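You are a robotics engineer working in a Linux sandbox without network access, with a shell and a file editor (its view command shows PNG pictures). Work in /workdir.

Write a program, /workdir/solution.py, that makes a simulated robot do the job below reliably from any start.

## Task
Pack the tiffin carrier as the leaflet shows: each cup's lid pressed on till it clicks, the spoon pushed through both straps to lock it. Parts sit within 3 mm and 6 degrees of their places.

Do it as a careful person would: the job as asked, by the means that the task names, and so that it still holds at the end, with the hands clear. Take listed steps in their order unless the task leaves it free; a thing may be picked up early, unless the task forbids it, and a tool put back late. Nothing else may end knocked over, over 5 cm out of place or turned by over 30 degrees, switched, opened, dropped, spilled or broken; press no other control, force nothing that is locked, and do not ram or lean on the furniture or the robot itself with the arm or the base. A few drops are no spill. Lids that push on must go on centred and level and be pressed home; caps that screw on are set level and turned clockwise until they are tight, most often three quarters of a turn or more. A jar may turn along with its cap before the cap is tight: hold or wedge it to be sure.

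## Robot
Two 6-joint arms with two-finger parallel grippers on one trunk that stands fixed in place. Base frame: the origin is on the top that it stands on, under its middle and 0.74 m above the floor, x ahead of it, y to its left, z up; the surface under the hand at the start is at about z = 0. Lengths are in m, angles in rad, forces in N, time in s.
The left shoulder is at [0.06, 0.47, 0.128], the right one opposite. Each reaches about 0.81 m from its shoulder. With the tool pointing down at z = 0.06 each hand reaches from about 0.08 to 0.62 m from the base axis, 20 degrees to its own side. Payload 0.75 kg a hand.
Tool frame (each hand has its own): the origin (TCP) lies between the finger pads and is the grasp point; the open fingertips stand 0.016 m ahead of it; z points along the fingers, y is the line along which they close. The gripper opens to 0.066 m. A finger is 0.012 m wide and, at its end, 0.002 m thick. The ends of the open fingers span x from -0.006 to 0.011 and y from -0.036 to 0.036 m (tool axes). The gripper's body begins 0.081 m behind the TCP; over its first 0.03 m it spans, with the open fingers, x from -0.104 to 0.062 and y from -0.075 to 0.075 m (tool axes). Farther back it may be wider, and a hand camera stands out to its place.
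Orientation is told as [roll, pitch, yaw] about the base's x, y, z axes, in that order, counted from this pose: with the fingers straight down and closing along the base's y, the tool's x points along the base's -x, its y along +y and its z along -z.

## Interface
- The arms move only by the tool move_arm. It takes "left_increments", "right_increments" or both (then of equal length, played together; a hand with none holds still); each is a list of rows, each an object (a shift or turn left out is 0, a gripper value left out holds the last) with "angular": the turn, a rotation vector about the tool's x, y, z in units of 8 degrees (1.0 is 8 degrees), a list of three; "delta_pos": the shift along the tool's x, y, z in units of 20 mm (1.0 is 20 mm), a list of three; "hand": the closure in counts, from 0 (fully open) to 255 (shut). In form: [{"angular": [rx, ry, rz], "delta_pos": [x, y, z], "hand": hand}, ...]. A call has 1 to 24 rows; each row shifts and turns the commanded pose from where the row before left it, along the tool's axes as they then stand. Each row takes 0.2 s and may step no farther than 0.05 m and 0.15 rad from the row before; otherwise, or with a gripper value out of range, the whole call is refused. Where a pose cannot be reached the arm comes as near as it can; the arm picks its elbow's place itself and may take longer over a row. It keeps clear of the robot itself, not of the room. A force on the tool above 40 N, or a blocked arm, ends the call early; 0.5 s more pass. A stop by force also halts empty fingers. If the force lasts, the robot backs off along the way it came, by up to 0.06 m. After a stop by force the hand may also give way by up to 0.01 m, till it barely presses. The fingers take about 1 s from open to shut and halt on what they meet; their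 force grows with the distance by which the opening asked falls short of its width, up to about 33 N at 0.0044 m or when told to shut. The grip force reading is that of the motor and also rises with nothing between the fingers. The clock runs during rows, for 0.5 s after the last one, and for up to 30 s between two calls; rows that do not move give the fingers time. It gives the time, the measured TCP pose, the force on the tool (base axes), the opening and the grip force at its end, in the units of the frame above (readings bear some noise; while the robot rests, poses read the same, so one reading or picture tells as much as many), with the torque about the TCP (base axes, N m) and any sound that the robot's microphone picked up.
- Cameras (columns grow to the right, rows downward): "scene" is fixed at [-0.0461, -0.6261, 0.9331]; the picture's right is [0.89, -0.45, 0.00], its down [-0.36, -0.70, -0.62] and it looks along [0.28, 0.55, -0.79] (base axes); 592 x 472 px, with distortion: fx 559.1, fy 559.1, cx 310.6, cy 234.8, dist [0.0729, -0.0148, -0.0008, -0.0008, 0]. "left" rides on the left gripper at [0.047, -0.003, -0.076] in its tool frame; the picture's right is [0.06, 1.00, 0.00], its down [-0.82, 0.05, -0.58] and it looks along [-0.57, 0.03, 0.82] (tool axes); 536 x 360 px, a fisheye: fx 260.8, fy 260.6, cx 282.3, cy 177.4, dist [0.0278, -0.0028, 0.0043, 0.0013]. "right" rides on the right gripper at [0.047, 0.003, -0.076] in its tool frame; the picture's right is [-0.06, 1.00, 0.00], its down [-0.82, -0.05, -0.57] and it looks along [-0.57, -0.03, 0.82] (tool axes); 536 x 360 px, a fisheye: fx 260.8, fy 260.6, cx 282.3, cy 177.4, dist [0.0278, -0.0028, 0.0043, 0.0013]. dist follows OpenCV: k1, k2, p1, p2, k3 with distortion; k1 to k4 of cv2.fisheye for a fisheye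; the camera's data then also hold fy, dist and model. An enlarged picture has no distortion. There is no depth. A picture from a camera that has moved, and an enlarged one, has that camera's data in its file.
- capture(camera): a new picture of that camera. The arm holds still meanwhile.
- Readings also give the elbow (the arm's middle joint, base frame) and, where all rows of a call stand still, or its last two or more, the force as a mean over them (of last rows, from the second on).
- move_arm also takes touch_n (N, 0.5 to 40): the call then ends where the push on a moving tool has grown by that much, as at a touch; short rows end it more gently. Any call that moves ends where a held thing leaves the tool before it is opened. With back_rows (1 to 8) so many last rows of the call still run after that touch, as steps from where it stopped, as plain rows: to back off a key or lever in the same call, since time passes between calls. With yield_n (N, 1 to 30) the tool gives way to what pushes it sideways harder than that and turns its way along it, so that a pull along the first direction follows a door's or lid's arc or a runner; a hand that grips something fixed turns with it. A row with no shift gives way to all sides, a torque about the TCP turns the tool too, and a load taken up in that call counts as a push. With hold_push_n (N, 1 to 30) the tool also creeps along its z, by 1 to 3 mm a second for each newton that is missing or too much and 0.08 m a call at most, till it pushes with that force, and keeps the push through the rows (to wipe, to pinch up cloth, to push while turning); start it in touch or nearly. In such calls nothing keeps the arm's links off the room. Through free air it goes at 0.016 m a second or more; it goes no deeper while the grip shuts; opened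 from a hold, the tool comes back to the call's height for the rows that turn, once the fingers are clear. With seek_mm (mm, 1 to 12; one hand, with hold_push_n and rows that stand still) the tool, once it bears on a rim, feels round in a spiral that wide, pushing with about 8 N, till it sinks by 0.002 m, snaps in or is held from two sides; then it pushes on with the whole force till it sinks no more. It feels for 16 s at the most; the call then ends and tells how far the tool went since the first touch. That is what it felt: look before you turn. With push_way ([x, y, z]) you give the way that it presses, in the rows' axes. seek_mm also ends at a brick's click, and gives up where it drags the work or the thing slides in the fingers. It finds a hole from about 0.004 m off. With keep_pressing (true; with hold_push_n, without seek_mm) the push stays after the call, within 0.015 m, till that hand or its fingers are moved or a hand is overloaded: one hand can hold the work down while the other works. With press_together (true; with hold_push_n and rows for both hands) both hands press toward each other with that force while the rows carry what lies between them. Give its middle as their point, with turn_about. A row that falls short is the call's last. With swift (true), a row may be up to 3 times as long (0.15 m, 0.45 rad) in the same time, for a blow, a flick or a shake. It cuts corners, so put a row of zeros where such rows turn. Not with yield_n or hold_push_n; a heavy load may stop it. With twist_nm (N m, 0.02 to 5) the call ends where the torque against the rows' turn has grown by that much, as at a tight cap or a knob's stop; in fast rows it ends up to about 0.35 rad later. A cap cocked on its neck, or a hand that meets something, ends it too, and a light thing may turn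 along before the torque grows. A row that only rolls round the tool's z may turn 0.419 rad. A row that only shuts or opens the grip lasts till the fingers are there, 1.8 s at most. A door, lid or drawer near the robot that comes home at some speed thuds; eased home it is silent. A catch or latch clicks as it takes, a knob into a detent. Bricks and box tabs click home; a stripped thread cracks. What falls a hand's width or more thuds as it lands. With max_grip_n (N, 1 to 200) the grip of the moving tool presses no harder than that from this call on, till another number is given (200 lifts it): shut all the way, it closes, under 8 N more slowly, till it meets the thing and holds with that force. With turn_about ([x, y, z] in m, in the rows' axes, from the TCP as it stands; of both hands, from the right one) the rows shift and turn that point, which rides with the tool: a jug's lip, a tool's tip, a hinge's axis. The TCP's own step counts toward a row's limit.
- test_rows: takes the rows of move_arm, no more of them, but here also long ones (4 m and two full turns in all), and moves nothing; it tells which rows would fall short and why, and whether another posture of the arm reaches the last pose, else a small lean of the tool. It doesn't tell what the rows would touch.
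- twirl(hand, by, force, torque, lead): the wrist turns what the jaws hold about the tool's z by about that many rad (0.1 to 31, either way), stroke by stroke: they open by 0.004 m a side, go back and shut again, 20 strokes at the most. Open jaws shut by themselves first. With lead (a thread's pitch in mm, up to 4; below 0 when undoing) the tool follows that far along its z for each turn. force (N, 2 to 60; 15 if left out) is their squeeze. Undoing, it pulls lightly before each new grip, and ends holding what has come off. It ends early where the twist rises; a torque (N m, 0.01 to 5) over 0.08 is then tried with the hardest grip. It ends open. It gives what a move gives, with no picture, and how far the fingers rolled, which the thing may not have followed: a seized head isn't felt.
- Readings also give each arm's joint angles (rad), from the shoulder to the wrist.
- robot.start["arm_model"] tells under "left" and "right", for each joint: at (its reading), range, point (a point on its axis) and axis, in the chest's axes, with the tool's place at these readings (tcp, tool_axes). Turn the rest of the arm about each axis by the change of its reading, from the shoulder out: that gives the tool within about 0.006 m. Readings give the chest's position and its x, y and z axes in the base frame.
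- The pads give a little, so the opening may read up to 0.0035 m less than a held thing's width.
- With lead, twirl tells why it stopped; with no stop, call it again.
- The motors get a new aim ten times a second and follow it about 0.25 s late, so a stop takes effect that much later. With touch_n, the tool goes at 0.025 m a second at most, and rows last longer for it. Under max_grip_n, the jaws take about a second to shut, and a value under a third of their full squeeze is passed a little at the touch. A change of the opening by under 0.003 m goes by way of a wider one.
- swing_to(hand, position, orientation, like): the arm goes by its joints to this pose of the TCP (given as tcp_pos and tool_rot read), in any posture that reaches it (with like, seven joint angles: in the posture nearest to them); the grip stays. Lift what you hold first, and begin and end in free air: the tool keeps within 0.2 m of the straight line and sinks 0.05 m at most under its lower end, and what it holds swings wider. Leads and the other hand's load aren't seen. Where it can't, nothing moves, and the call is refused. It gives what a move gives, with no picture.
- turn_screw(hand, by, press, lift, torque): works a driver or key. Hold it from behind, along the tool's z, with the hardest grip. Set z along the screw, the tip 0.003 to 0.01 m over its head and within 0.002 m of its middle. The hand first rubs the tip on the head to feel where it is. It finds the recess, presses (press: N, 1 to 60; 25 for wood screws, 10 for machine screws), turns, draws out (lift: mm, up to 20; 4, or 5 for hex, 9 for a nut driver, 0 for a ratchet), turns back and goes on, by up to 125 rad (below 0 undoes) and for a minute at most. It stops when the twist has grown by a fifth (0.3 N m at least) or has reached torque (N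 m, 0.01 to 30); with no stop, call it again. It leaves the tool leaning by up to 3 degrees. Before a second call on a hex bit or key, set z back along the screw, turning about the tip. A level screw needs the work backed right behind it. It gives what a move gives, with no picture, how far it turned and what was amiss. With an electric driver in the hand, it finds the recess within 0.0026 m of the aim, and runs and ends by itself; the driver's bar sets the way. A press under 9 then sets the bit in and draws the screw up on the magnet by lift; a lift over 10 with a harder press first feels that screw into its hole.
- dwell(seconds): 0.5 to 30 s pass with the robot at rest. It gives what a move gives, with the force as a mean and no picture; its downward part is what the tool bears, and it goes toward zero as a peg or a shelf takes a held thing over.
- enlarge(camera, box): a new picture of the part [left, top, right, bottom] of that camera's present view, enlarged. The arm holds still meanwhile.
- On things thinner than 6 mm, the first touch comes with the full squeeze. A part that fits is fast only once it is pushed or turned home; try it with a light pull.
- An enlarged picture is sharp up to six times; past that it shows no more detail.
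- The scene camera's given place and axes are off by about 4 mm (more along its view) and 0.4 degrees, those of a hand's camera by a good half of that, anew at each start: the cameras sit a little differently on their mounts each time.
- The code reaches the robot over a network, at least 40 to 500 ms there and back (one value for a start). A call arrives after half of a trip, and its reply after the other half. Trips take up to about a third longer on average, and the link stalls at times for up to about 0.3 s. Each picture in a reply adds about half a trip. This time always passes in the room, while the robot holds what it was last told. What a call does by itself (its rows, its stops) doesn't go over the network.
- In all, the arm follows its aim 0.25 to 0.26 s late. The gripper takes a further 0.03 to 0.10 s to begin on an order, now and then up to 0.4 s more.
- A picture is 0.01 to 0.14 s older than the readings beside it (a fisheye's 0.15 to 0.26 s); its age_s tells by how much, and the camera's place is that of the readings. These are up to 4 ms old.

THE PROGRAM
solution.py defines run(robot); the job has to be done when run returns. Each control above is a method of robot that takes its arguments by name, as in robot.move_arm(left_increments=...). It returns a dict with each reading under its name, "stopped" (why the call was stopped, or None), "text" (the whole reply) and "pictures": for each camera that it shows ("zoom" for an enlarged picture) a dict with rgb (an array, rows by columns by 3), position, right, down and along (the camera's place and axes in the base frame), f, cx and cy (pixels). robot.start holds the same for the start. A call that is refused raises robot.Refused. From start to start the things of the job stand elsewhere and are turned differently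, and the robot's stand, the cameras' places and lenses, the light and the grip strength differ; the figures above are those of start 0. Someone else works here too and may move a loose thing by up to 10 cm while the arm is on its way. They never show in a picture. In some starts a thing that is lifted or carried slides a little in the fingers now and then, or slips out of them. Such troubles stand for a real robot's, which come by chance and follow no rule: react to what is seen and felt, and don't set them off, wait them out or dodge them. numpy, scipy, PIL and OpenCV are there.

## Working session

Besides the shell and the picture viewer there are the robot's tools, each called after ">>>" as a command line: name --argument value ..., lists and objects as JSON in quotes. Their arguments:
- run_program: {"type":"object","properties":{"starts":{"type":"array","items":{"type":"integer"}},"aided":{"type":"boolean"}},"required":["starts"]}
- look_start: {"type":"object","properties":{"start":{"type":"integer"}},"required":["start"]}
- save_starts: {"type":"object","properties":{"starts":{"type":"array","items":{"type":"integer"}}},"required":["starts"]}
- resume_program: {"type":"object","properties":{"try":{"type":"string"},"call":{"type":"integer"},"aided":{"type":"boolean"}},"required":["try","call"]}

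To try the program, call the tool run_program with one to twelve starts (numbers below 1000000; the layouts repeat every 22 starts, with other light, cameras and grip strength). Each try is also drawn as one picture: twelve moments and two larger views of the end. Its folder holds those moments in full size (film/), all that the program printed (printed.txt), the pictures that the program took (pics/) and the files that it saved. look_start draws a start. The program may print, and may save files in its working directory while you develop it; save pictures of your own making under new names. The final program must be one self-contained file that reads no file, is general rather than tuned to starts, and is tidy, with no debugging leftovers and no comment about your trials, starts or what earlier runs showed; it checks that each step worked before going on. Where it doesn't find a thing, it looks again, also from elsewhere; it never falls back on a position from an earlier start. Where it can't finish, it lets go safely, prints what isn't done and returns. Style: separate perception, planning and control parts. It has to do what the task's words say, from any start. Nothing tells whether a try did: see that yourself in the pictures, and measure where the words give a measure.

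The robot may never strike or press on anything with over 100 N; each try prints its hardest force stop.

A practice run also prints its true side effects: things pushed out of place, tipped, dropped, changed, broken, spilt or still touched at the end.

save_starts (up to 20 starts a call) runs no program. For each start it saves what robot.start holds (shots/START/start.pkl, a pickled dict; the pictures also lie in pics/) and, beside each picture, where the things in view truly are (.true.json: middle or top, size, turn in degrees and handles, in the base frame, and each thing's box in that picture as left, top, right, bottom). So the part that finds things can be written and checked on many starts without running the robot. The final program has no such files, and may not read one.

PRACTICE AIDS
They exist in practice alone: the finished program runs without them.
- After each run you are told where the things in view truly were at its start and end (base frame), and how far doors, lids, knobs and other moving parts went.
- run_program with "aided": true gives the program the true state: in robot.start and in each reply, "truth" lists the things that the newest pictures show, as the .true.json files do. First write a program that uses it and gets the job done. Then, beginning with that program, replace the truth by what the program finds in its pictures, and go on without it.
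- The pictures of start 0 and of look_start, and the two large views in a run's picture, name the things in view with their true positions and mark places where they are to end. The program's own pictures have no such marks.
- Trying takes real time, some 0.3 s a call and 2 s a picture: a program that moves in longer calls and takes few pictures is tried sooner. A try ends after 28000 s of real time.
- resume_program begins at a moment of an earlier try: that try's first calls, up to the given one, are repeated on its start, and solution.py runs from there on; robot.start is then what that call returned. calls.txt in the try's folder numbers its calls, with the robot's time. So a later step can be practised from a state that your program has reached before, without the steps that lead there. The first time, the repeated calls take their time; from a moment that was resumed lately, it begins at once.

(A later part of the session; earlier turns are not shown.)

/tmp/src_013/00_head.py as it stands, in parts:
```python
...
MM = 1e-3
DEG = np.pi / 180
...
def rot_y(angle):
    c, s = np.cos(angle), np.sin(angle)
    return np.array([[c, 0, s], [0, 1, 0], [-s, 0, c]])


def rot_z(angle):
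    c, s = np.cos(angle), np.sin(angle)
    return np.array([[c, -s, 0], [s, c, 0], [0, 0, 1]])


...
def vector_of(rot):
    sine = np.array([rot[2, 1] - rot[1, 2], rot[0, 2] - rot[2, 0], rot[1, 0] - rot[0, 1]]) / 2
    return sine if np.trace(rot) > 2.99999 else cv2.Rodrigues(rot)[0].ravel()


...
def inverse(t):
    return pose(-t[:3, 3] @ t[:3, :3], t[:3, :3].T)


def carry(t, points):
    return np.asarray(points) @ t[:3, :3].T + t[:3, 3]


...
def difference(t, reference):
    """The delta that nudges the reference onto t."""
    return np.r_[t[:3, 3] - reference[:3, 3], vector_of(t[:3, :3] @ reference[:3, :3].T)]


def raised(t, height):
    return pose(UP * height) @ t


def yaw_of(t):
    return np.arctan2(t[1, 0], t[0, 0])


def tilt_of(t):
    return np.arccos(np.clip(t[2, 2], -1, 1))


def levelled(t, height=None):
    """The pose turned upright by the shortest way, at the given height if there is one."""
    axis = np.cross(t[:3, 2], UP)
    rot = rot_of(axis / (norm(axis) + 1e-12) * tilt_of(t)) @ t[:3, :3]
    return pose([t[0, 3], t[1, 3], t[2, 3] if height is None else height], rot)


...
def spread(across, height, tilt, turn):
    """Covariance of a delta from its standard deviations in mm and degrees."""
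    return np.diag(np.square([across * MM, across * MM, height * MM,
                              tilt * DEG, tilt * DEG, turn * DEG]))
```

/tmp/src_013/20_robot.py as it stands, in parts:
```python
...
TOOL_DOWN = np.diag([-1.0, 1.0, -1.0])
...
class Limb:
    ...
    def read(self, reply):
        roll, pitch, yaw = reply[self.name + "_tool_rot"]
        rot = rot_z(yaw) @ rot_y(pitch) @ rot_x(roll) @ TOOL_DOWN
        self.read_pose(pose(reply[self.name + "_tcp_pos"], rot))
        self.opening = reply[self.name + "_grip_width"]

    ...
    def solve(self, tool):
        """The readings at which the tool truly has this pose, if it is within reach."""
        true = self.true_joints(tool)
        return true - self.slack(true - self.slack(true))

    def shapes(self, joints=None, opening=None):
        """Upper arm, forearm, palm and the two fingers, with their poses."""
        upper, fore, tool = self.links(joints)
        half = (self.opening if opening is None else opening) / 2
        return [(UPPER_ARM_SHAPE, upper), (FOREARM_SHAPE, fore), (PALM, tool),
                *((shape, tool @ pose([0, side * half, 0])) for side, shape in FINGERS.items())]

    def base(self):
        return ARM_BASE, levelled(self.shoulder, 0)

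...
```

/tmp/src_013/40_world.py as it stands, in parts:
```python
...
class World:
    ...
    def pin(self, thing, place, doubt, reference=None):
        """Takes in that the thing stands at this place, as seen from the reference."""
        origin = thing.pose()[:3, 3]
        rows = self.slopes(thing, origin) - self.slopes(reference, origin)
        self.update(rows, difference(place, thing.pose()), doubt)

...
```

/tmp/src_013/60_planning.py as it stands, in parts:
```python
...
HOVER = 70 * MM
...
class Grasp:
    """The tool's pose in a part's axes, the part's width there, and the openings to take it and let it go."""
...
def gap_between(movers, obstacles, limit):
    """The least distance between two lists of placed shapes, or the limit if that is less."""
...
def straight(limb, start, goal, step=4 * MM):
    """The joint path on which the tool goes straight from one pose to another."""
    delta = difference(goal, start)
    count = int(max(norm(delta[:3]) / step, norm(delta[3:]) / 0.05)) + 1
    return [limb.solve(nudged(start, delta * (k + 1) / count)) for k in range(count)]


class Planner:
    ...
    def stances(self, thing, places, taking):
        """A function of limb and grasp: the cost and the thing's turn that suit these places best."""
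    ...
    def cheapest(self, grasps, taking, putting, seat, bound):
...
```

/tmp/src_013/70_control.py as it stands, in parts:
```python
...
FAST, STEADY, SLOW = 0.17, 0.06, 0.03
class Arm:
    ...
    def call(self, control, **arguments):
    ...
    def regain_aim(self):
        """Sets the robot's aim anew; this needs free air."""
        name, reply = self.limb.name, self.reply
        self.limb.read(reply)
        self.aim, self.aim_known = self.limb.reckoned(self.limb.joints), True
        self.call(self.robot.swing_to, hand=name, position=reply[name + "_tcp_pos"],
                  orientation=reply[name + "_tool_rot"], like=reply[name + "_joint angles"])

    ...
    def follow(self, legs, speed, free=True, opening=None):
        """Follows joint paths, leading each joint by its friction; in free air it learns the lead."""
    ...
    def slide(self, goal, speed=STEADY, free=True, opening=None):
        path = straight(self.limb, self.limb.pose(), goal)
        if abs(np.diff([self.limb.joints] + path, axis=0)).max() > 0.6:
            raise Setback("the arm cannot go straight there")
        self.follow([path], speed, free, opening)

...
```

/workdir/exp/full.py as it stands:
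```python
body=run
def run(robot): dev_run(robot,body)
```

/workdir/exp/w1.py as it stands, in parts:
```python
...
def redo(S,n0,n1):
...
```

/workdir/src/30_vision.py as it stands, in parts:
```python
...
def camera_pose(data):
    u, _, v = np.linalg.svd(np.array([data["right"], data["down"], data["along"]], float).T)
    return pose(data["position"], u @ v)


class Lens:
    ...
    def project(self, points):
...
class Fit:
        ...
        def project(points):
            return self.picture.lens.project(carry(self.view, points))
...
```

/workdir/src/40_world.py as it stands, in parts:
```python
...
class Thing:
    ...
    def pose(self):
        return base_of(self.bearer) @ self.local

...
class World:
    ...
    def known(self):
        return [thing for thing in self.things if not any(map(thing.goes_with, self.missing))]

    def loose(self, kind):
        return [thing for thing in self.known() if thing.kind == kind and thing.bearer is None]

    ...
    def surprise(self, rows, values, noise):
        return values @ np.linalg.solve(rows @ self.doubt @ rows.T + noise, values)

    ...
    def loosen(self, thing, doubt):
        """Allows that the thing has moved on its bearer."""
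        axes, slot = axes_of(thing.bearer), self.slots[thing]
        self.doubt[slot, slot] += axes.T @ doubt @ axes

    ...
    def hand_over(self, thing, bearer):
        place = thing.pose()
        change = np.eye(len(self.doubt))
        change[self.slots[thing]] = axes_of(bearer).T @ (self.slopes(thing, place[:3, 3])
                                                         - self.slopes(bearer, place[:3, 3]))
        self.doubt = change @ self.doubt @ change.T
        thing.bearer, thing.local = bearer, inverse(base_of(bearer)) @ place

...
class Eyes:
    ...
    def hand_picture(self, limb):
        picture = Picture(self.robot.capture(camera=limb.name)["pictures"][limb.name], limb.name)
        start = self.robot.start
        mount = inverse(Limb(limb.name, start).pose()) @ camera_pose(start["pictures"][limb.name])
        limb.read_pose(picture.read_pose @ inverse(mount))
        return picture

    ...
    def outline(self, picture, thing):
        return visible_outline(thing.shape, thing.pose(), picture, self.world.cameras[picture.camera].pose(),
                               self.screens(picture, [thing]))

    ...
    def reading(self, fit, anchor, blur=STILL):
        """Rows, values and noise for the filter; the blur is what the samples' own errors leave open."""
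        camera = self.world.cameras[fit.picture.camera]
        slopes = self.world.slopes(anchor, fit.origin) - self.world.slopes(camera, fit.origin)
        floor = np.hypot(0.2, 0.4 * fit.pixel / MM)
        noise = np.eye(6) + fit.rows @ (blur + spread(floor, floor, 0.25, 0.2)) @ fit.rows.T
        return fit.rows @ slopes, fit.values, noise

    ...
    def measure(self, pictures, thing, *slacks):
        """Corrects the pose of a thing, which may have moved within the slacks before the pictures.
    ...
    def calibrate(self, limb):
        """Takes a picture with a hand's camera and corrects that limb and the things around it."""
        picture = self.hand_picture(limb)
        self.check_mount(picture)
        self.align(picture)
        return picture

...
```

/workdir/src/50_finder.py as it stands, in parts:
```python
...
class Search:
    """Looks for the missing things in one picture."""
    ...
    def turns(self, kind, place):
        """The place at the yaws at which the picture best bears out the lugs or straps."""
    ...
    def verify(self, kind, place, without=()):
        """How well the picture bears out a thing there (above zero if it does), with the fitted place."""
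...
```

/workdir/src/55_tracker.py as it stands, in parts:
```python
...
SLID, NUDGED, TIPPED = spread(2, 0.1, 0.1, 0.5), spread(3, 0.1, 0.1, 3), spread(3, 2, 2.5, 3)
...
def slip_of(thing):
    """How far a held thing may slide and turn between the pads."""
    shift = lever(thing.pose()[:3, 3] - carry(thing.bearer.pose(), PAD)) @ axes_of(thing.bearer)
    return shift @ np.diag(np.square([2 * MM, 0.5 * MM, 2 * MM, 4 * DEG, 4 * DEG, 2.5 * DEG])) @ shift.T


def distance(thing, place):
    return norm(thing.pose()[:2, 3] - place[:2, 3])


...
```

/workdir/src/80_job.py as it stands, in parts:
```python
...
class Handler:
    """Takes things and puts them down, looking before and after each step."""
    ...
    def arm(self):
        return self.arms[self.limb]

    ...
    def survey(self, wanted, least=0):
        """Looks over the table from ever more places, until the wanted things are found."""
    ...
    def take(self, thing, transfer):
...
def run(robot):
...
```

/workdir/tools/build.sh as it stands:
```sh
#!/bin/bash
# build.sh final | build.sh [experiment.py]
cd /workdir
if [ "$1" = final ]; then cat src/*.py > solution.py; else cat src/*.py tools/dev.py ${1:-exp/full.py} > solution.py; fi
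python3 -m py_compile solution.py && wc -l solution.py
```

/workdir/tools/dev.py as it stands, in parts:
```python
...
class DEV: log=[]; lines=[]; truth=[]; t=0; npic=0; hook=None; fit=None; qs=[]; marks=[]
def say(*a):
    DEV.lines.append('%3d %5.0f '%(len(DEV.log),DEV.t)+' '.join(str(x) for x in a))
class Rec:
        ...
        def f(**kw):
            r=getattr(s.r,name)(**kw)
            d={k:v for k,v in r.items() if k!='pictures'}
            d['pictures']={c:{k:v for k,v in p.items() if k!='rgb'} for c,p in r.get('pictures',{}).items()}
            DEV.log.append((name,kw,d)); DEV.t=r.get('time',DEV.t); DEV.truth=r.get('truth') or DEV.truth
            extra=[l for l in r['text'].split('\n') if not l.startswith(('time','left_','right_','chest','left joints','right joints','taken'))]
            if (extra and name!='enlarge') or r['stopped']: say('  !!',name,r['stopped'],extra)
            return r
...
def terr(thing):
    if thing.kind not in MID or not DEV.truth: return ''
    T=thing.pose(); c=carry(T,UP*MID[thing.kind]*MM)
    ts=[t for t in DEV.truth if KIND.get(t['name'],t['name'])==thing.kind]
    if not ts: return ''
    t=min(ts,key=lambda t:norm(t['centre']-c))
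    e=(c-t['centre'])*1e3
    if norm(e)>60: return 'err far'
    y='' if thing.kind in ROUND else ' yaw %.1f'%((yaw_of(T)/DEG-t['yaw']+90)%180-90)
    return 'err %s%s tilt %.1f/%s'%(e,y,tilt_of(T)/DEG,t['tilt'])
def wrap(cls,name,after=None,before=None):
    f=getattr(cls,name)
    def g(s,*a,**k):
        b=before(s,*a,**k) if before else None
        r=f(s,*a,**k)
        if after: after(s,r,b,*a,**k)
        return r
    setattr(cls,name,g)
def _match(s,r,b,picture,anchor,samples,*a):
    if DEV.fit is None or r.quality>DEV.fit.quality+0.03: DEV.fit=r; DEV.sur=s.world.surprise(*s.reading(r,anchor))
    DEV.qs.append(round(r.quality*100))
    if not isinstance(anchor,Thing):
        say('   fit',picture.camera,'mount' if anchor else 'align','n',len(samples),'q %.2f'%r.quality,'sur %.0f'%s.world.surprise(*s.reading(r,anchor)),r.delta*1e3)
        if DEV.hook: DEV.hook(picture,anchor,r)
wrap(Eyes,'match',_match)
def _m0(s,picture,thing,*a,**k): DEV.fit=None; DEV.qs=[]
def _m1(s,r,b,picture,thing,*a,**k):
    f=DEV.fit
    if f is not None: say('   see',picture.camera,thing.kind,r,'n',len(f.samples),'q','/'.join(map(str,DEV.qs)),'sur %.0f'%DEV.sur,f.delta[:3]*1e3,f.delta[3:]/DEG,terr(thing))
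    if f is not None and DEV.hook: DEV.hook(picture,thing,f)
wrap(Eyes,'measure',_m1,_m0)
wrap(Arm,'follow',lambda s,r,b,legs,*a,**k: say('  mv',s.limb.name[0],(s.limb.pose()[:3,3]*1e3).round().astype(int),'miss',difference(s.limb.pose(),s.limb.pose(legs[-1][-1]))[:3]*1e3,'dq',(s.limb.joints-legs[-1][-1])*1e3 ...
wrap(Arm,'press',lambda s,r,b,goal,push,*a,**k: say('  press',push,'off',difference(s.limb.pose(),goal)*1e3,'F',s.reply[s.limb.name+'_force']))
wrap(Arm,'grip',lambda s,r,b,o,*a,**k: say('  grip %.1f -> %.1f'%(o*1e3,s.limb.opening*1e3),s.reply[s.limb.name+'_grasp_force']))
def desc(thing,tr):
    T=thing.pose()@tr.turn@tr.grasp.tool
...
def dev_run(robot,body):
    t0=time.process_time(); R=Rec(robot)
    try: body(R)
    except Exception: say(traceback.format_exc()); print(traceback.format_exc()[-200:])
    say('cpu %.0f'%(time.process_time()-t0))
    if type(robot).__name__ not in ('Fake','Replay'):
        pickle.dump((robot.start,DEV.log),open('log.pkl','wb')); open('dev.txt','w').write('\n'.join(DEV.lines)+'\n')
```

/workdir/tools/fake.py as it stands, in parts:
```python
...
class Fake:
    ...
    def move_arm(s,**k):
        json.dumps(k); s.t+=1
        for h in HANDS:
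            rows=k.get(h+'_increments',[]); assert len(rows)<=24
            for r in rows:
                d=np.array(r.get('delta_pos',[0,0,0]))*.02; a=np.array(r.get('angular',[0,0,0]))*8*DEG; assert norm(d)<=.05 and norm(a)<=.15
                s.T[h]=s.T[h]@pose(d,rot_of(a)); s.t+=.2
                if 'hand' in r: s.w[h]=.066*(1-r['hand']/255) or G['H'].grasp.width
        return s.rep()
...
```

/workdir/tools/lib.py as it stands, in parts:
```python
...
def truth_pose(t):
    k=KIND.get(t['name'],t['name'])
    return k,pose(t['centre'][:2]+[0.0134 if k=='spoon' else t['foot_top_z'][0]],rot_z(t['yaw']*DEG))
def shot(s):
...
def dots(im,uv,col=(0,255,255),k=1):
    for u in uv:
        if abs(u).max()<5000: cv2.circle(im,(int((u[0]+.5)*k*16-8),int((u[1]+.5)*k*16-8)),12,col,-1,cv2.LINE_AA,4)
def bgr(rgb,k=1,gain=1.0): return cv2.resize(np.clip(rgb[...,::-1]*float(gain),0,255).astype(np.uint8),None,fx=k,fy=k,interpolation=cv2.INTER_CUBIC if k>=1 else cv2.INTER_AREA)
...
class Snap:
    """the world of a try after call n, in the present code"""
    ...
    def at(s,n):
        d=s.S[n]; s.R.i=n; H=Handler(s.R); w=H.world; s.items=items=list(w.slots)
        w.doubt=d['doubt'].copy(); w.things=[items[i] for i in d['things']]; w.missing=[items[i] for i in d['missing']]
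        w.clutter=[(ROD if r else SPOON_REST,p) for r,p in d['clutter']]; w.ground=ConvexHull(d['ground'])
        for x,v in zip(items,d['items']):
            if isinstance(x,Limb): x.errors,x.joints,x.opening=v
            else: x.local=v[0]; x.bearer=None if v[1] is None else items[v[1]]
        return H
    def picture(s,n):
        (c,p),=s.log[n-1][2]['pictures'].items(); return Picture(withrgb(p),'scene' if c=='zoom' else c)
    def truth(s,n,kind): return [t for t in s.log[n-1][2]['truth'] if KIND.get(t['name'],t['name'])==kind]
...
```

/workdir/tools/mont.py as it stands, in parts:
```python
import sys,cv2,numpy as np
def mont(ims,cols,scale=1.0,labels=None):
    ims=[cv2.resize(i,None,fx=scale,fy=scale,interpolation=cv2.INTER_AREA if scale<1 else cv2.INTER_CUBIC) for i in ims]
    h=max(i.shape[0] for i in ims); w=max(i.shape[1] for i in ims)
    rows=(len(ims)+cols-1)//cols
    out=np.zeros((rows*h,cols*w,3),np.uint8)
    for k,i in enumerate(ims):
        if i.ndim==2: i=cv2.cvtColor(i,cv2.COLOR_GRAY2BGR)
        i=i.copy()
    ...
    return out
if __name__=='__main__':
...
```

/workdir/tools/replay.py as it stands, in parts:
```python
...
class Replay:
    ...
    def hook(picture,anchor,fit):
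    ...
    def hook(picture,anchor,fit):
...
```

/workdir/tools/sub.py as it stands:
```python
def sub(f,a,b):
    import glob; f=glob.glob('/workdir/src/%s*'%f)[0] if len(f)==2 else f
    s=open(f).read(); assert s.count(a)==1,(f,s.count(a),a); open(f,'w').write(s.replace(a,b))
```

```bash
cd /workdir && export OMP_NUM_THREADS=1 OPENBLAS_NUM_THREADS=1 && python3 - <<'E'
import sys; sys.path.insert(0,'/workdir/tools')
from sub import sub
sub('30','INDEPENDENT = 25','INDEPENDENT = 20')
sub('55','''        before = frame.pose()
        gone''','''        before = frame.pose()
        world.loosen(frame, NUDGED / 200)
        gone''')
E
cat > exp/w2.py <<'E'
exec(open('/workdir/exp/w1.py').read().split("if __name__")[0])
from multiprocessing import Pool
def one(name):
    S=Snap(name); last=None; L=[]
    for n,d in sorted(S.S.items()):
        if d['seat'] and S.log[n][0]=='capture' and d['seat'][1:3]!=last and d['items'][d['seat'][1]][1]==d['seat'][0] and d['seat'][2]:
            last=d['seat'][1:3]; o=redo(S,n,n+70)
            if o:
                e=np.array([r[5] for r in o]); L.append('%s %d %s n %d ok %d mean %s sd %s first %s'%(name[4:],n,S.items[last[0]].kind,len(o),sum(r[1] is True for r in o),np.nanmean(e[1:],0),np.nanstd(e[1:],0),e[0]))
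    return L
if __name__=='__main__':
    for L in Pool(2).map(one,sys.argv[1:]): print('\n'.join(L))
E
time python3 exp/w2.py 013_start12 013_start3 2>&1 | grep -v Warn
```

```text
  e=np.array([r[5] for r in o]); L.append('%s %d %s n %d ok %d mean %s sd %s first %s'%(name[4:],n,S.items[last[0]].kind,len(o),sum(r[1] is True for r in o),np.nanmean(e[1:],0),np.nanstd(e[1:],0),e[0]))
  var = nanvar(a, axis=axis, dtype=dtype, out=out, ddof=ddof,
  e=np.array([r[5] for r in o]); L.append('%s %d %s n %d ok %d mean %s sd %s first %s'%(name[4:],n,S.items[last[0]].kind,len(o),sum(r[1] is True for r in o),np.nanmean(e[1:],0),np.nanstd(e[1:],0),e[0]))
  var = nanvar(a, axis=axis, dtype=dtype, out=out, ddof=ddof,
start12 42 rice tier n 14 ok 14 mean [-1.  -1.4  0.1] sd [1.  0.7 0.6] first [-1.7 -2.8  0.5]
start12 114 empty tier n 22 ok 22 mean [-0.7 -1.   0.7] sd [0.8 0.6 0.3] first [-0.6 -2.   0.6]
start12 224 empty tier n 22 ok 22 mean [-1.7 -2.1  1. ] sd [0.6 0.5 1. ] first [-2.5 -4.7  3.5]
start12 324 chutney cup n 6 ok 6 mean [-1.7 -2.1  1.4] sd [0.7 0.3 0.4] first [-1.6 -2.1  1.7]
start12 362 lid n 6 ok 6 mean [-1.4 -1.1  1. ] sd [0.4 0.3 0.1] first [-2.3 -1.5  0.7]
start12 378 lid n 1 ok 1 mean [nan nan nan] sd [nan nan nan] first [-1.2 -0.8  1. ]
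start12 405 cover n 6 ok 6 mean [-1.4 -2.4  0. ] sd [0.6 0.3 0.4] first [-1.  -2.4  0.4]
start12 488 spoon n 22 ok 22 mean [-0.3  1.2 -0.2] sd [0.3 0.4 0.4] first [-2.3 -0.4 -0. ]
start3 38 rice tier n 15 ok 15 mean [-0.9  1.6  1.5] sd [0.5 0.5 0.4] first [-1.3  1.8  1.8]
start3 108 empty tier n 15 ok 15 mean [-0.5  1.4  0.3] sd [0.3 0.8 0.3] first [0.2 1.4 1.2]
start3 178 empty tier n 11 ok 11 mean [0.1 0.5 0.6] sd [0.3 0.4 0.3] first [ 2.6  0.5 -0.2]
start3 232 chutney cup n 6 ok 6 mean [-0.2  0.9  1.3] sd [0.4 0.3 0.3] first [-0.1  1.2  0.7]
start3 278 lid n 5 ok 5 mean [0.9 0.6 0.3] sd [0.3 0.4 0.4] first [-0.5  1.3  1. ]
start3 294 lid n 1 ok 1 mean [nan nan nan] sd [nan nan nan] first [-1.2  2.1  0.8]
start3 319 cover n 6 ok 6 mean [-0.3  1.3  0.8] sd [0.4 0.4 0.9] first [0.2 1.7 1.8]
real	0m34.809s
user	0m51.749s
sys	0m0.681s
```

```bash
cd /workdir && export OMP_NUM_THREADS=1 OPENBLAS_NUM_THREADS=1 && cat > /tmp/r.py <<'E'
exec(open('/workdir/exp/w1.py').read().split("if __name__")[0])
S=Snap('013_start12')
for r in redo(S,42,90): print(r[0],r[2],r[3],r[5],S.truth(r[0],'frame')[0]['centre'],S.truth(r[0],'rice tier')[0]['centre'])
E
python3 /tmp/r.py; awk '$1==50||$1==85' runs/013_start12/dev.txt | cut -c1-175
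```

```text
44 [  3.1   1.7 240.2] [0.5 0.  0.1] [-1.7 -2.8  0.5] [0.197, 0.304, 0.102] [0.201, 0.309, 0.276]
47 [  1.9  -0.6 204.3] [-0.4 -1.1  0. ] [-2.  -1.9  0.6] [0.197, 0.304, 0.102] [0.2, 0.306, 0.24]
50 [  1.2  -0.  194.3] [-0.4 -1.   0.4] [-1.8 -2.4  0.6] [0.197, 0.304, 0.102] [0.199, 0.307, 0.23]
53 [  3.6   1.4 187.9] [ 0.7 -4.7  0.3] [-1.5 -1.6  0. ] [0.197, 0.304, 0.102] [0.199, 0.307, 0.224]
56 [  0.4  -0.8 193.4] [-0.8 -0.4  0.1] [-2.2 -2.   0.7] [0.197, 0.304, 0.102] [0.199, 0.306, 0.229]
59 [  4.    1.1 186.8] [ 0.6 -4.7  0.7] [-1.  -1.9 -0. ] [0.197, 0.304, 0.102] [0.199, 0.307, 0.223]
62 [  1.   -0.6 192.4] [-0.8 -0.3  0.2] [-1.5 -1.8  0.7] [0.197, 0.304, 0.102] [0.199, 0.306, 0.228]
66 [ -0.   -0.2 186.2] [-0.   0.2 -0.3] [-1.3 -2.   0.5] [0.197, 0.304, 0.102] [0.198, 0.306, 0.222]
69 [  0.1  -0.1 161. ] [-0.1  0.1 -0.2] [-1.  -0.9  0.3] [0.197, 0.304, 0.102] [0.198, 0.305, 0.197]
72 [  0.2   0.  149.4] [-0.   0.1 -0.1] [-1.1 -1.7  0.7] [0.197, 0.304, 0.102] [0.198, 0.306, 0.185]
75 [ -0.4  -0.7 130.3] [-0.3  0.4 -0.5] [-1.4 -1.3 -0.4] [0.197, 0.304, 0.102] [0.198, 0.305, 0.167]
78 [ 1.4 -1.  69.5] [-0.9 -0.5 -0.8] [ 0.1 -0.4 -0.2] [0.197, 0.304, 0.102] [0.198, 0.304, 0.106]
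82 [-0.3 -0.2  6.7] [-0.6  0.2  0.1] [ 0.8 -0.  -1. ] [0.197, 0.304, 0.102] [0.196, 0.304, 0.044]
85 [-0.1 -0.5 -0.4] [-0.6  0.1  0.4] [ 1.  -0.3 -1.1] [0.197, 0.304, 0.102] [0.196, 0.304, 0.037]
 50    83    see left rice tier True n 198 q 86/86 sur 2 [-0.   0.  -0.2] [-0.2 -0.1 -0. ] err [ 2.2 -5.9  0.1] yaw -0.6 tilt 0.3/1
 50    83    see scene frame True n 509 q 84/84 sur 0 [-0.1 -0.1 -0. ] [-0.  -0.1  0. ] err [ 3.5 -3.4 -0.3] yaw -0.5 tilt 0.0/0
 50    83    see left frame True n 82 q 67/59 sur 4 [ 0.4 -0.4  0.2] [-0.  -0.1 -0. ] err [ 3.5 -3.4 -0.3] yaw -0.5 tilt 0.0/0
 50    83    see scene rice tier True n 197 q 74/75 sur 1 [-0.1 -0.3  0. ] [0.1 0.  0. ] err [ 2.1 -5.9  0. ] yaw -0.5 tilt 0.3/1
 50    83   AT rice tier True [  0.8   0.4 194. ] [ 0.1 -0.3 -0. ] 
 85   121    see left rice tier True n 269 q 74/77 sur 7 [-0. -0. -1.] [ 0.2 -0.7  0.1] err [ 4.5 -3.3 -1.6] yaw -1.5 tilt 0.1/1
 85   121    see scene frame True n 570 q 76/76 sur 1 [ 0.   0.1 -0. ] [-0. -0. -0.] err [ 3.4 -3.3 -0.3] yaw -0.5 tilt 0.0/0
 85   121    see scene rice tier True n 149 q 83/85 sur 1 [0.  0.1 0.1] [-0.1 -0.   0. ] err [ 4.5 -3.2 -1.6] yaw -1.4 tilt 0.1/1
 85   121   AT rice tier True [ 0.1  0.  -0.6] [-0.1 -0.   0.1] 
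```

```bash
cd /workdir && export OMP_NUM_THREADS=1 OPENBLAS_NUM_THREADS=1 && cat >> tools/lib.py <<'E'
def overlay(H,pic,k=1.2,kinds=None):
    im=bgr(pic.rgb,k,min(2.5,200/np.percentile(pic.rgb,97)))
    for t in H.world.known():
        if kinds is None or t.kind in kinds:
            o=H.eyes.outline(pic,t)[0]
            dots(im,pic.lens.project(carry(inverse(H.world.cameras[pic.camera].pose()),o[:,0])),(0,255,255) if t.kind=='frame' else (255,0,255),k)
    return im
E
cat > /tmp/r.py <<'E'
exec(open('/workdir/tools/lib.py').read())
S=Snap('013_start12'); ims=[]
for n,m in ((46,47),(47,47),(409,410),(325,326)):
    ims.append(overlay(S.at(m),S.picture(n),1.2 if n!=m else 1)[:440])
cv2.imwrite('v/a.png',mont(ims,2))
for n in (19,47,91,232,410,626):
    H=S.at(n); w=H.world; l=w.limbs['left']; np.set_printoptions(precision=1)
    print(n,l.errors*1e3, difference(w.cameras['scene'].pose(),camera_pose(S.R.start['pictures']['scene']))*1e3)
print(np.sqrt(np.diag(w.doubt)[w.slots[l]])*1e3,np.sqrt(np.diag(w.doubt)[w.slots[w.cameras['scene']]])*1e3, S.R.start['pictures']['scene']['position'])
E
python3 /tmp/r.py
```

```text
19 [  1.9  -8.4  -2.  -26.1 -18.8 -17.7   0.   -0.1  -0.1   0.   -0.    0.   -0.1  -2.3  -1.8  -0.1  -1.    0.3] [ 0.1  1.3 -0.5  1.7  0.4 -0. ]
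47 [  5.3  -1.3  -6.6 -25.6 -20.8 -12.5   0.    0.1  -0.4  -0.6  -0.1   0.   -2.8  -2.7  -1.8  -1.5  -1.7   0.5] [ 0.6  0.6 -1.4  2.3  0.2  0.5]
91 [  4.2  -1.2  -8.7 -25.  -22.1 -12.1   0.   -0.1   1.6  -6.5  -4.9   0.   -2.6  -2.5  -0.1  -1.7   0.1   0.5] [ 1.   0.5 -1.   2.3  0.6  0.7]
232 [  4.8  13.  -13.  -28.2 -15.2 -12.    0.    0.   -0.9  -9.4 -18.4   0.   -3.5  -1.8  -0.5  -1.5  -2.8   0.6] [ 1.  -1.4 -2.2  3.7  0.5  1.2]
410 [  4.5   1.7  -5.3 -28.7 -25.2 -16.8   0.   -0.4  -0.3  -6.  -20.9   0.   -3.3  -1.8  -0.   -2.6  -2.    0.6] [ 1.3 -0.3 -2.5  3.6  0.6  0.8]
626 [  4.2 -18.9   3.1 -33.  -26.6  -2.    0.    0.8  -0.2   1.4 -17.1   0.   -1.4  -1.2   0.1   0.4   3.1   0.7] [ 0.3  3.1 -0.5  1.3  1.1 -0.7]
[9.8 1.8 4.8 1.2 1.7 2.9 0.  0.3 1.4 5.  6.3 0.  0.6 0.8 0.4 0.8 1.  9.5] [1.8 1.2 0.5 0.5 0.5 1.5] [-0.3 -0.6  0.8]
```

View /workdir/v/a.png

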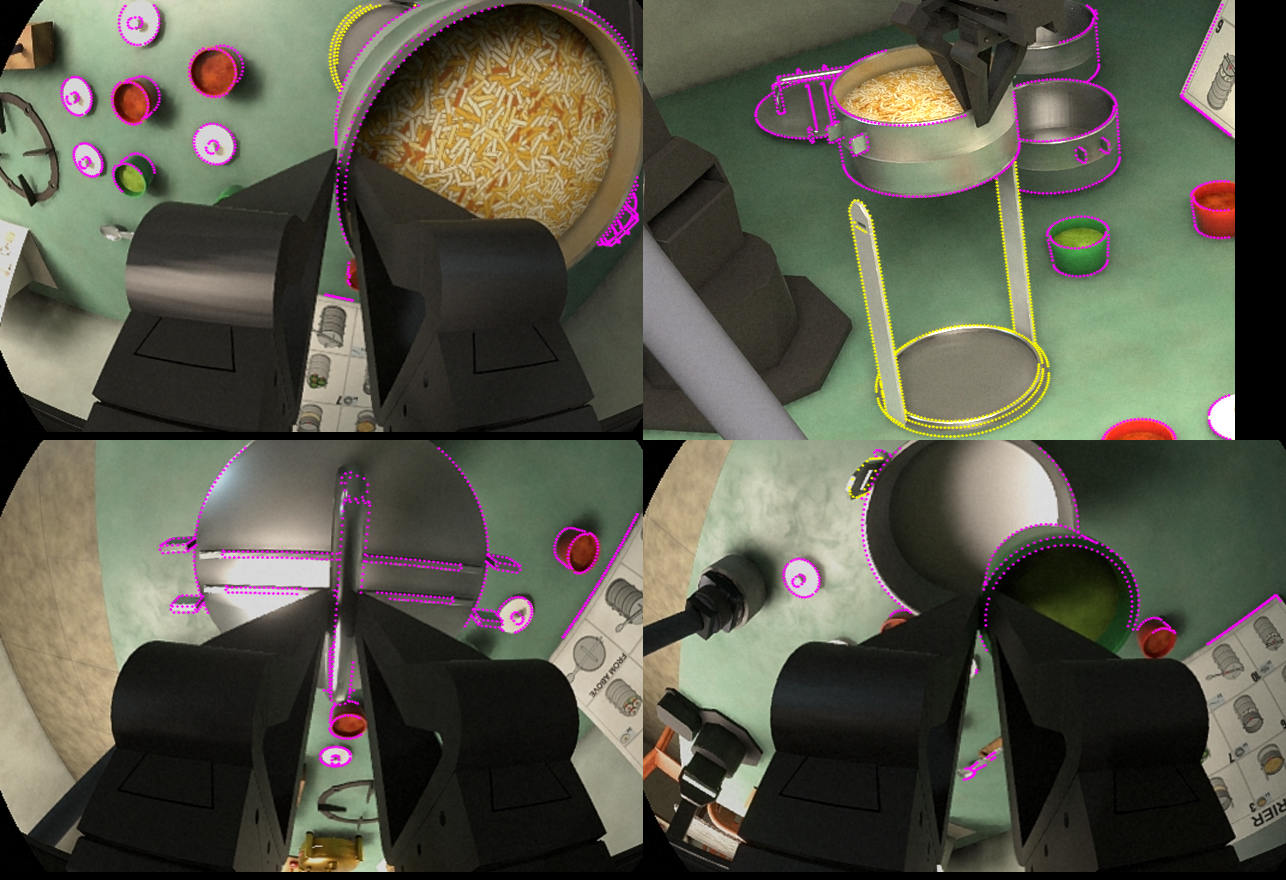

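```bash
cd /workdir && export OMP_NUM_THREADS=1 OPENBLAS_NUM_THREADS=1 && python3 - <<'E'
import sys; sys.path.insert(0,'/workdir/tools')
from sub import sub
sub('55','''    def take_stock(self, picture):
        """Refines the known things by a picture, and finds missing ones in it."""
        for thing in sorted(self.world.known(), key=lambda t: distance(t, picture.read_pose)):
            if thing.bearer is None:
                self.eyes.measure([picture], thing)
        Search(self.eyes, picture).run()
''','''    def take_bearings(self, picture, *without):
        """Refines the camera's pose together with the poses of the things on the table."""
        for thing in sorted(self.world.known(), key=lambda t: distance(t, picture.read_pose)):
            if thing.bearer is None and thing not in without:
                self.eyes.measure([picture], thing)

    def take_stock(self, picture):
        self.take_bearings(picture)
        Search(self.eyes, picture).run()
''')
sub('55','''        self.world.loosen(thing, slack / 200)
''','''        self.take_bearings(pictures[0], *shown)
        self.world.loosen(thing, slack / 200)
''')
E
time python3 exp/w2.py 013_start12 013_start3 2>&1 | grep -v "Warn\|nan"
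```

```text
start12 42 rice tier n 14 ok 14 mean [-0.2 -0.2  0.2] sd [0.7 0.4 0.9] first [-1.6 -1.8  0.5]
start12 114 empty tier n 22 ok 22 mean [-1.1 -1.   0.8] sd [0.7 0.6 0.3] first [-0.7 -2.1  0.6]
start12 224 empty tier n 22 ok 22 mean [-1.5 -1.8  1.1] sd [0.6 0.5 1. ] first [-2.2 -3.6  3. ]
start12 324 chutney cup n 6 ok 6 mean [-0.3 -0.4  1.1] sd [0.3 0.2 0.5] first [-1.7 -2.   2. ]
start12 362 lid n 6 ok 6 mean [-1.5 -1.2  1.1] sd [0.4 0.3 0.1] first [-2.6 -1.4  1. ]
start12 405 cover n 6 ok 6 mean [-1.6 -2.4 -0.1] sd [0.3 0.4 0.4] first [-1.4 -2.3  0.1]
start12 488 spoon n 22 ok 22 mean [-0.6  0.7 -0.5] sd [0.3 0.4 0.4] first [-2.7 -1.5  0.2]
start3 38 rice tier n 15 ok 15 mean [-0.8  1.4  1.7] sd [0.7 0.6 0.4] first [-1.5  2.   1.9]
start3 108 empty tier n 15 ok 15 mean [-0.6  1.2  0.8] sd [0.3 0.9 0.6] first [0.1 1.4 1.3]
start3 178 empty tier n 11 ok 11 mean [-0.1  0.5  1.1] sd [0.3 0.4 0.5] first [2.6 0.4 0.9]
start3 232 chutney cup n 6 ok 6 mean [0.  0.5 1. ] sd [0.3 0.2 0.3] first [0.1 1.2 0.5]
start3 278 lid n 5 ok 5 mean [0.1 0.6 0.3] sd [0.2 0.3 0.3] first [-0.4  1.2  1. ]
start3 319 cover n 6 ok 6 mean [0.2 0.9 1. ] sd [0.3 0.4 0.5] first [0.4 1.5 1.6]
real	0m45.062s
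user	1m3.227s
sys	0m0.813s
```

```bash
cd /workdir && export OMP_NUM_THREADS=1 OPENBLAS_NUM_THREADS=1 && python3 - <<'E'
import sys; sys.path.insert(0,'/workdir/tools')
from sub import sub
s=open('tools/dev.py').read()
a=s.index('def _match('); b=s.index("wrap(Arm,'follow'")
s=s[:a]+'''def _match(s,r,b,picture,anchor,samples,*a):
    DEV.qs.append(picture.camera[0]+str(round(r.quality*100)))
    if not isinstance(anchor,Thing):
        say('   fit',picture.camera,'mount' if anchor else 'align','n',len(samples),'q %.2f'%r.quality,'sur %.0f'%s.world.surprise(*s.reading(r,anchor)),r.delta*1e3)
        if DEV.hook: DEV.hook(picture,anchor,r)
wrap(Eyes,'match',_match)
def _bf(s,r,b,picture,thing,slacks):
    if r:
        DEV.fits.append((r.fit,s.world.surprise(*s.reading(r.fit,thing)) if slacks else 0))
        if DEV.hook: DEV.hook(picture,thing,r.fit)
wrap(Eyes,'best_fit',_bf)
def _m0(s,pictures,thing,*a): DEV.fits=[]; DEV.qs=[]; return thing.pose()
def _m1(s,r,b,pictures,thing,*slacks):
    d=difference(thing.pose(),b)
    if DEV.fits and slacks: say('   see',thing.kind,r,'n',*[len(f.samples) for f,_ in DEV.fits],'q','/'.join(DEV.qs),'sur',*[round(x) for _,x in DEV.fits],d[:3]*1e3,d[3:]/DEG,terr(thing))
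wrap(Eyes,'measure',_m1,_m0)
'''+s[b:]
open('tools/dev.py','w').write(s)
E
cat > exp/rice.py <<'E'
def rim(roll,floor,flip):
    th=roll*DEG; L=(62-floor)/np.cos(th); w=(2.9+L*np.sin(th))/np.cos(th)
    d=np.array([0,-np.sin(th),-np.cos(th)]); n=np.array([0,np.cos(th),-np.sin(th)])
    tip=np.array([0,61.5,62])+L*d+w/2*n
    y=n*flip; rot=np.c_[np.cross(y,d),y,d]
    return Grasp(pose(tip*MM-rot@[3.1*MM,0,16*MM],rot),max(3.3,w-1)*MM,(w+14)*MM,(w+8)*MM)
def body(R):
    H=Handler(R); w=H.world; H.survey([t for t in w.missing if t.kind in('rice tier','frame')],least=1)
    limb=H.limb; arm=H.arm
    arm.regain_aim()
    for z in (0.03,0.08,0.2):
      for lean in (0,-30):
        for yaw in (0,90,180):
            rows=[]; aim=arm.aim; b=-60*DEG
            for r in np.arange(.26,.05,-.01):
                T=pose(limb.shoulder[:3,3]*[1,1,0]+[r*np.cos(b),r*np.sin(b),z],rot_z(b)@rot_y(lean*DEG)@rot_z(yaw*.94*DEG)@TOOL_DOWN); st=inverse(aim)@T; aim=T
                rows.append({"delta_pos":(st[:3,3]/.02).tolist(),"angular":(vector_of(st[:3,:3])/(8*DEG)).tolist()})
            try: say('TEST',z,lean,yaw,repr(R.r.test_rows(left_increments=rows)['text'][:420]))
            except Exception as e: say('TEST',z,lean,yaw,repr(e))
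    t=w.loose('rice tier')[0]
    def look(tag):
        H.eyes.measure([H.eyes.hand_picture(limb)],t,slip_of(t),9*slip_of(t))
        tr=[x for x in DEV.truth if x['name']=='rice tier']
        say('LOOK',tag,'open %.1f'%(limb.opening*1e3),'tilt %.1f'%(tilt_of(t.pose())/DEG),'tip',carry(inverse(t.local),[.0031,0,.016])*1e3,[(x['tilt'],x['foot_top_z']) for x in tr],arm.reply['left_grasp_force'])
    for roll,floor in ((0,47),(0,42),(15,48),(30,48),(42,48),(0,49)):
        say('==== roll',roll,'floor',floor)
        try:
            taking=H.planner.stances(t,[raised(t.pose(),h) for h in (0,.025,HOVER)],True)
            tr=H.planner.cheapest([rim(roll,floor,1),rim(roll,floor,-1)],taking,lambda *_:(0,None),None,30)
            g=arm.grip; width=tr.grasp.width
            def grip(o): g(o); tr.grasp.width=limb.opening if o==0 else width
            arm.grip=grip; H.take(t,tr); arm.grip=g
            look('shut'); P=limb.pose(); U=raised(P,.035)
            arm.slide(U); look('lifted')
            arm.follow([straight(limb,a,b) for a,b in ((U,raised(U,.08)),(raised(U,.08),U))*2],FAST); look('shaken')
            arm.call(R.dwell,seconds=15); look('waited')
            arm.slide(P,SLOW,False); w.hand_over(t,None); arm.grip(tr.grasp.opening); arm.slide(raised(P,HOVER))
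            w.loosen(t,TIPPED*9); w.pin(t,levelled(t.pose(),0),spread(50,.1,.05,50))
        except Setback: pass
def run(robot): dev_run(robot,body)
E
tools/build.sh exp/rice.py
```

```text
2174 solution.py
```

>>> run_program --starts '[17]' --aided true

```text
start 17: the program ran to its end; ended at 42 s after 40 calls; force stops 0; side effects: none; picture: runs/014_start17/film.png
truly, at the start (base frame, m): tiffin frame middle [0.389, 0.076, 0.102], turned -86.0 degrees; rice tier middle [0.161, 0.136, 0.031], turned -86.0 degrees; empty tier middle [0.44, 0.247, 0.031], turned -178.0 degrees; pickle cup middle [0.139, -0.083, 0.016], turned -164.0 degrees; pickle cup middle [0.123, -0.217, 0.016], turned -56.0 degrees; pickle cup middle [0.437, -0.061, 0.016], turned -97.0 degrees; empty tier middle [0.43, 0.453, 0.031], turned -143.0 degrees; chutney cup middle [0.201, 0.004, 0.016], turned 154.0 degrees; chutney cup middle [0.228, -0.113, 0.016], turned -130.0 degrees; chutney cup middle [0.588, -0.24, 0.016], turned 167.0 degrees; tiffin cover middle [0.148, 0.324, 0.025], turned 2.0 degrees; locking spoon middle [0.491, -0.267, 0.013], turned -89.0 degrees; cup lid middle [0.325, -0.106, 0.01], turned -15.0 degrees; cup lid middle [0.276, -0.211, 0.01], turned -67.0 degrees; cup lid middle [0.404, -0.207, 0.01], turned 29.0 degrees; cup lid middle [0.126, -0.347, 0.01], turned 40.0 degrees
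truly, at the end (base frame, m): tiffin frame middle [0.389, 0.076, 0.102], turned -86.0 degrees; rice tier middle [0.161, 0.136, 0.031], turned -86.0 degrees; empty tier middle [0.44, 0.247, 0.031], turned -178.0 degrees; pickle cup middle [0.139, -0.083, 0.016], turned -164.0 degrees; pickle cup middle [0.123, -0.217, 0.016], turned -56.0 degrees; pickle cup middle [0.437, -0.061, 0.016], turned -97.0 degrees; empty tier middle [0.43, 0.453, 0.031], turned -143.0 degrees; chutney cup middle [0.201, 0.004, 0.016], turned 154.0 degrees; chutney cup middle [0.228, -0.113, 0.016], turned -130.0 degrees; chutney cup middle [0.588, -0.24, 0.016], turned 167.0 degrees; tiffin cover middle [0.148, 0.324, 0.025], turned 2.0 degrees; locking spoon middle [0.491, -0.267, 0.013], turned -89.0 degrees; cup lid middle [0.325, -0.106, 0.01], turned -15.0 degrees; cup lid middle [0.276, -0.211, 0.01], turned -67.0 degrees; cup lid middle [0.404, -0.207, 0.01], turned 29.0 degrees; cup lid middle [0.126, -0.347, 0.01], turned 40.0 degrees
ne 2165, in grip
    def grip(o): g(o); tr.grasp.width=limb.opening if o==0 else width
                 ~^^^
  [Previous line repeated 990 more times]
RecursionError: maximum recursion depth exceeded
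```

```bash
cd /workdir; grep "====\|LOOK\|SETBACK\|Error" runs/014_start17/dev.txt | cut -c1-150; grep TEST runs/014_start17/dev.txt | cut -c10-330
```

```text
 17    29 ==== roll 0 floor 47
 21    39 ** SETBACK it has been moved
 21    39 ==== roll 0 floor 42
RecursionError: maximum recursion depth exceeded
 TEST 0.03 0 0 "left hand would fall short: row 14, 15, 16, 17, 18, 19, 20, 21 (row 14: the arm would meet the robot's body; short by 0.009 m and 0.0 rad; no clear posture reaches the last pose from here)"
 TEST 0.03 0 90 "left hand would fall short: row 11, 12, 13, 14, 15, 16, 17, 18, 19, 20, 21 (row 11: the arm would meet the robot's body; short by 0.012 m and 0.0 rad; no clear posture reaches the last pose from here)"
 TEST 0.03 0 180 "left hand would fall short: row 13, 14, 15, 16, 17, 18, 19, 20, 21 (row 13: the arm would meet the robot's body; short by 0.004 m and 0.0 rad; no clear posture reaches the last pose from here)"
 TEST 0.03 -30 0 "left hand would fall short: row 7, 8, 9, 10, 11, 12, 13, 14, 15, 16, 17, 18, 19, 20, 21 (row 7: the arm would meet the robot's body; short by 0.008 m and 0.0 rad; no clear posture reaches the last pose from here)"
 TEST 0.03 -30 90 "left hand would fall short: row 5, 6, 7, 8, 9, 10, 11, 12, 13, 14, 15, 16, 17, 18, 19, 20, 21 (row 5: the arm would meet the robot's body; short by 0.006 m and 0.0 rad; no clear posture reaches the last pose from here)"
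 TEST 0.03 -30 180 "left hand would fall short: row 1, 2, 3, 4, 5, 6, 7, 8, 9, 10, 11, 12, 13, 14, 15, 16, 17, 18, 19, 20, 21 (row 1: the arm would meet the robot's body; short by 0.024 m and 0.087 rad; no clear posture reaches the last pose from here)"
 TEST 0.08 0 0 "left hand would fall short: row 15, 16, 17, 18, 19, 20, 21 (row 15: the arm would meet the robot's body; short by 0.004 m and 0.0 rad; no clear posture reaches the last pose from here)"
 TEST 0.08 0 90 "left hand would fall short: row 12, 13, 14, 15, 16, 17, 18, 19, 20, 21 (row 12: the arm would meet the robot's body; short by 0.005 m and 0.0 rad; no clear posture reaches the last pose from here)"
 TEST 0.08 0 180 "left hand would fall short: row 16, 17, 18, 19, 20, 21 (row 16: the arm would meet the robot's body; short by 0.009 m and 0.0 rad; no clear posture reaches the last pose from here)"
 TEST 0.08 -30 0 "left hand would fall short: row 14, 15, 16, 17, 18, 19, 20, 21 (row 14: the arm would meet the robot's body; short by 0.012 m and 0.0 rad; no clear posture reaches the last pose from here)"
 TEST 0.08 -30 90 "left hand would fall short: row 10, 11, 12, 13, 14, 15, 16, 17, 18, 19, 20, 21 (row 10: the arm would meet the robot's body; short by 0.009 m and 0.0 rad; no clear posture reaches the last pose from here)"
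 TEST 0.08 -30 180 "left hand would fall short: row 8, 9, 10, 11, 12, 13, 14, 15, 16, 17, 18, 19, 20, 21 (row 8: the arm would meet the robot's body; short by 0.01 m and 0.0 rad; no clear posture reaches the last pose from here)"
 TEST 0.2 0 0 'every row is in reach'
 TEST 0.2 0 90 'every row is in reach'
 TEST 0.2 0 180 'every row is in reach'
 TEST 0.2 -30 0 'every row is in reach'
 TEST 0.2 -30 90 'every row is in reach'
 TEST 0.2 -30 180 'every row is in reach'
```

```bash
cd /workdir && export OMP_NUM_THREADS=1 OPENBLAS_NUM_THREADS=1 && python3 tools/snap.py 014_start17 2>&1 | tail -1; cat > /tmp/r.py <<'E'
exec(open('/workdir/tools/lib.py').read())
ims=[]
for name,n in (('014_start17',21),('013_start12',97),('013_start12',100)):
    S=Snap(name); H=S.at(n-1); limb=H.world.limbs['left']; pic=H.eyes.calibrate(limb)
    t=min((t for t in H.world.things if 'tier' in t.kind),key=lambda t:distance(t,limb.pose())); se=Search(H.eyes,pic)
    print(name,n,'est',yaw_of(t.pose())/DEG%180,'true',[x['yaw']%180 for x in S.truth(n,t.kind)],'score %.2f'%se.verify(t.kind,t.pose(),[t]).score,[(round(yaw_of(o)/DEG%180),round(se.verify(t.kind,o,[t]).score,2)) for o in se.turns(t.kind,t.pose())])
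    ims.append(overlay(H,pic,1.2))
cv2.imwrite('v/a.png',mont(ims[:2],2))
limb.errors*=0; rows=iter([14,11,13,7,5,1,15,12,16,14,10,8]); b=-60*DEG
for z in (.03,.08):
  for lean in (0,-30):
    for yaw in (0,90,180):
        r=.26-.01*(next(rows)-2)
        T=pose(limb.shoulder[:3,3]*[1,1,0]+[r*np.cos(b),r*np.sin(b),z],rot_z(b)@rot_y(lean*DEG)@rot_z(yaw*.94*DEG)@TOOL_DOWN); q=limb.solve(T); L=limb.shapes(q,.066)
        print(z,lean,yaw,'%.2f'%r,q[:5],[round(1e3*gap_between([l],[limb.base()],.1)) for l in L[1:]],round(1e3*gap_between([L[2]],[L[0]],.1)))
E
python3 /tmp/r.py
```

```text
014_start17 12 16Traceback (most recent call last):
  File "/tmp/r.py", line 4, in <module>
    S=Snap(name); H=S.at(n-1); limb=H.world.limbs['left']; pic=H.eyes.calibrate(limb)
                    ~~~~^^^^^
  File "<string>", line 23, in at
KeyError: 20
```

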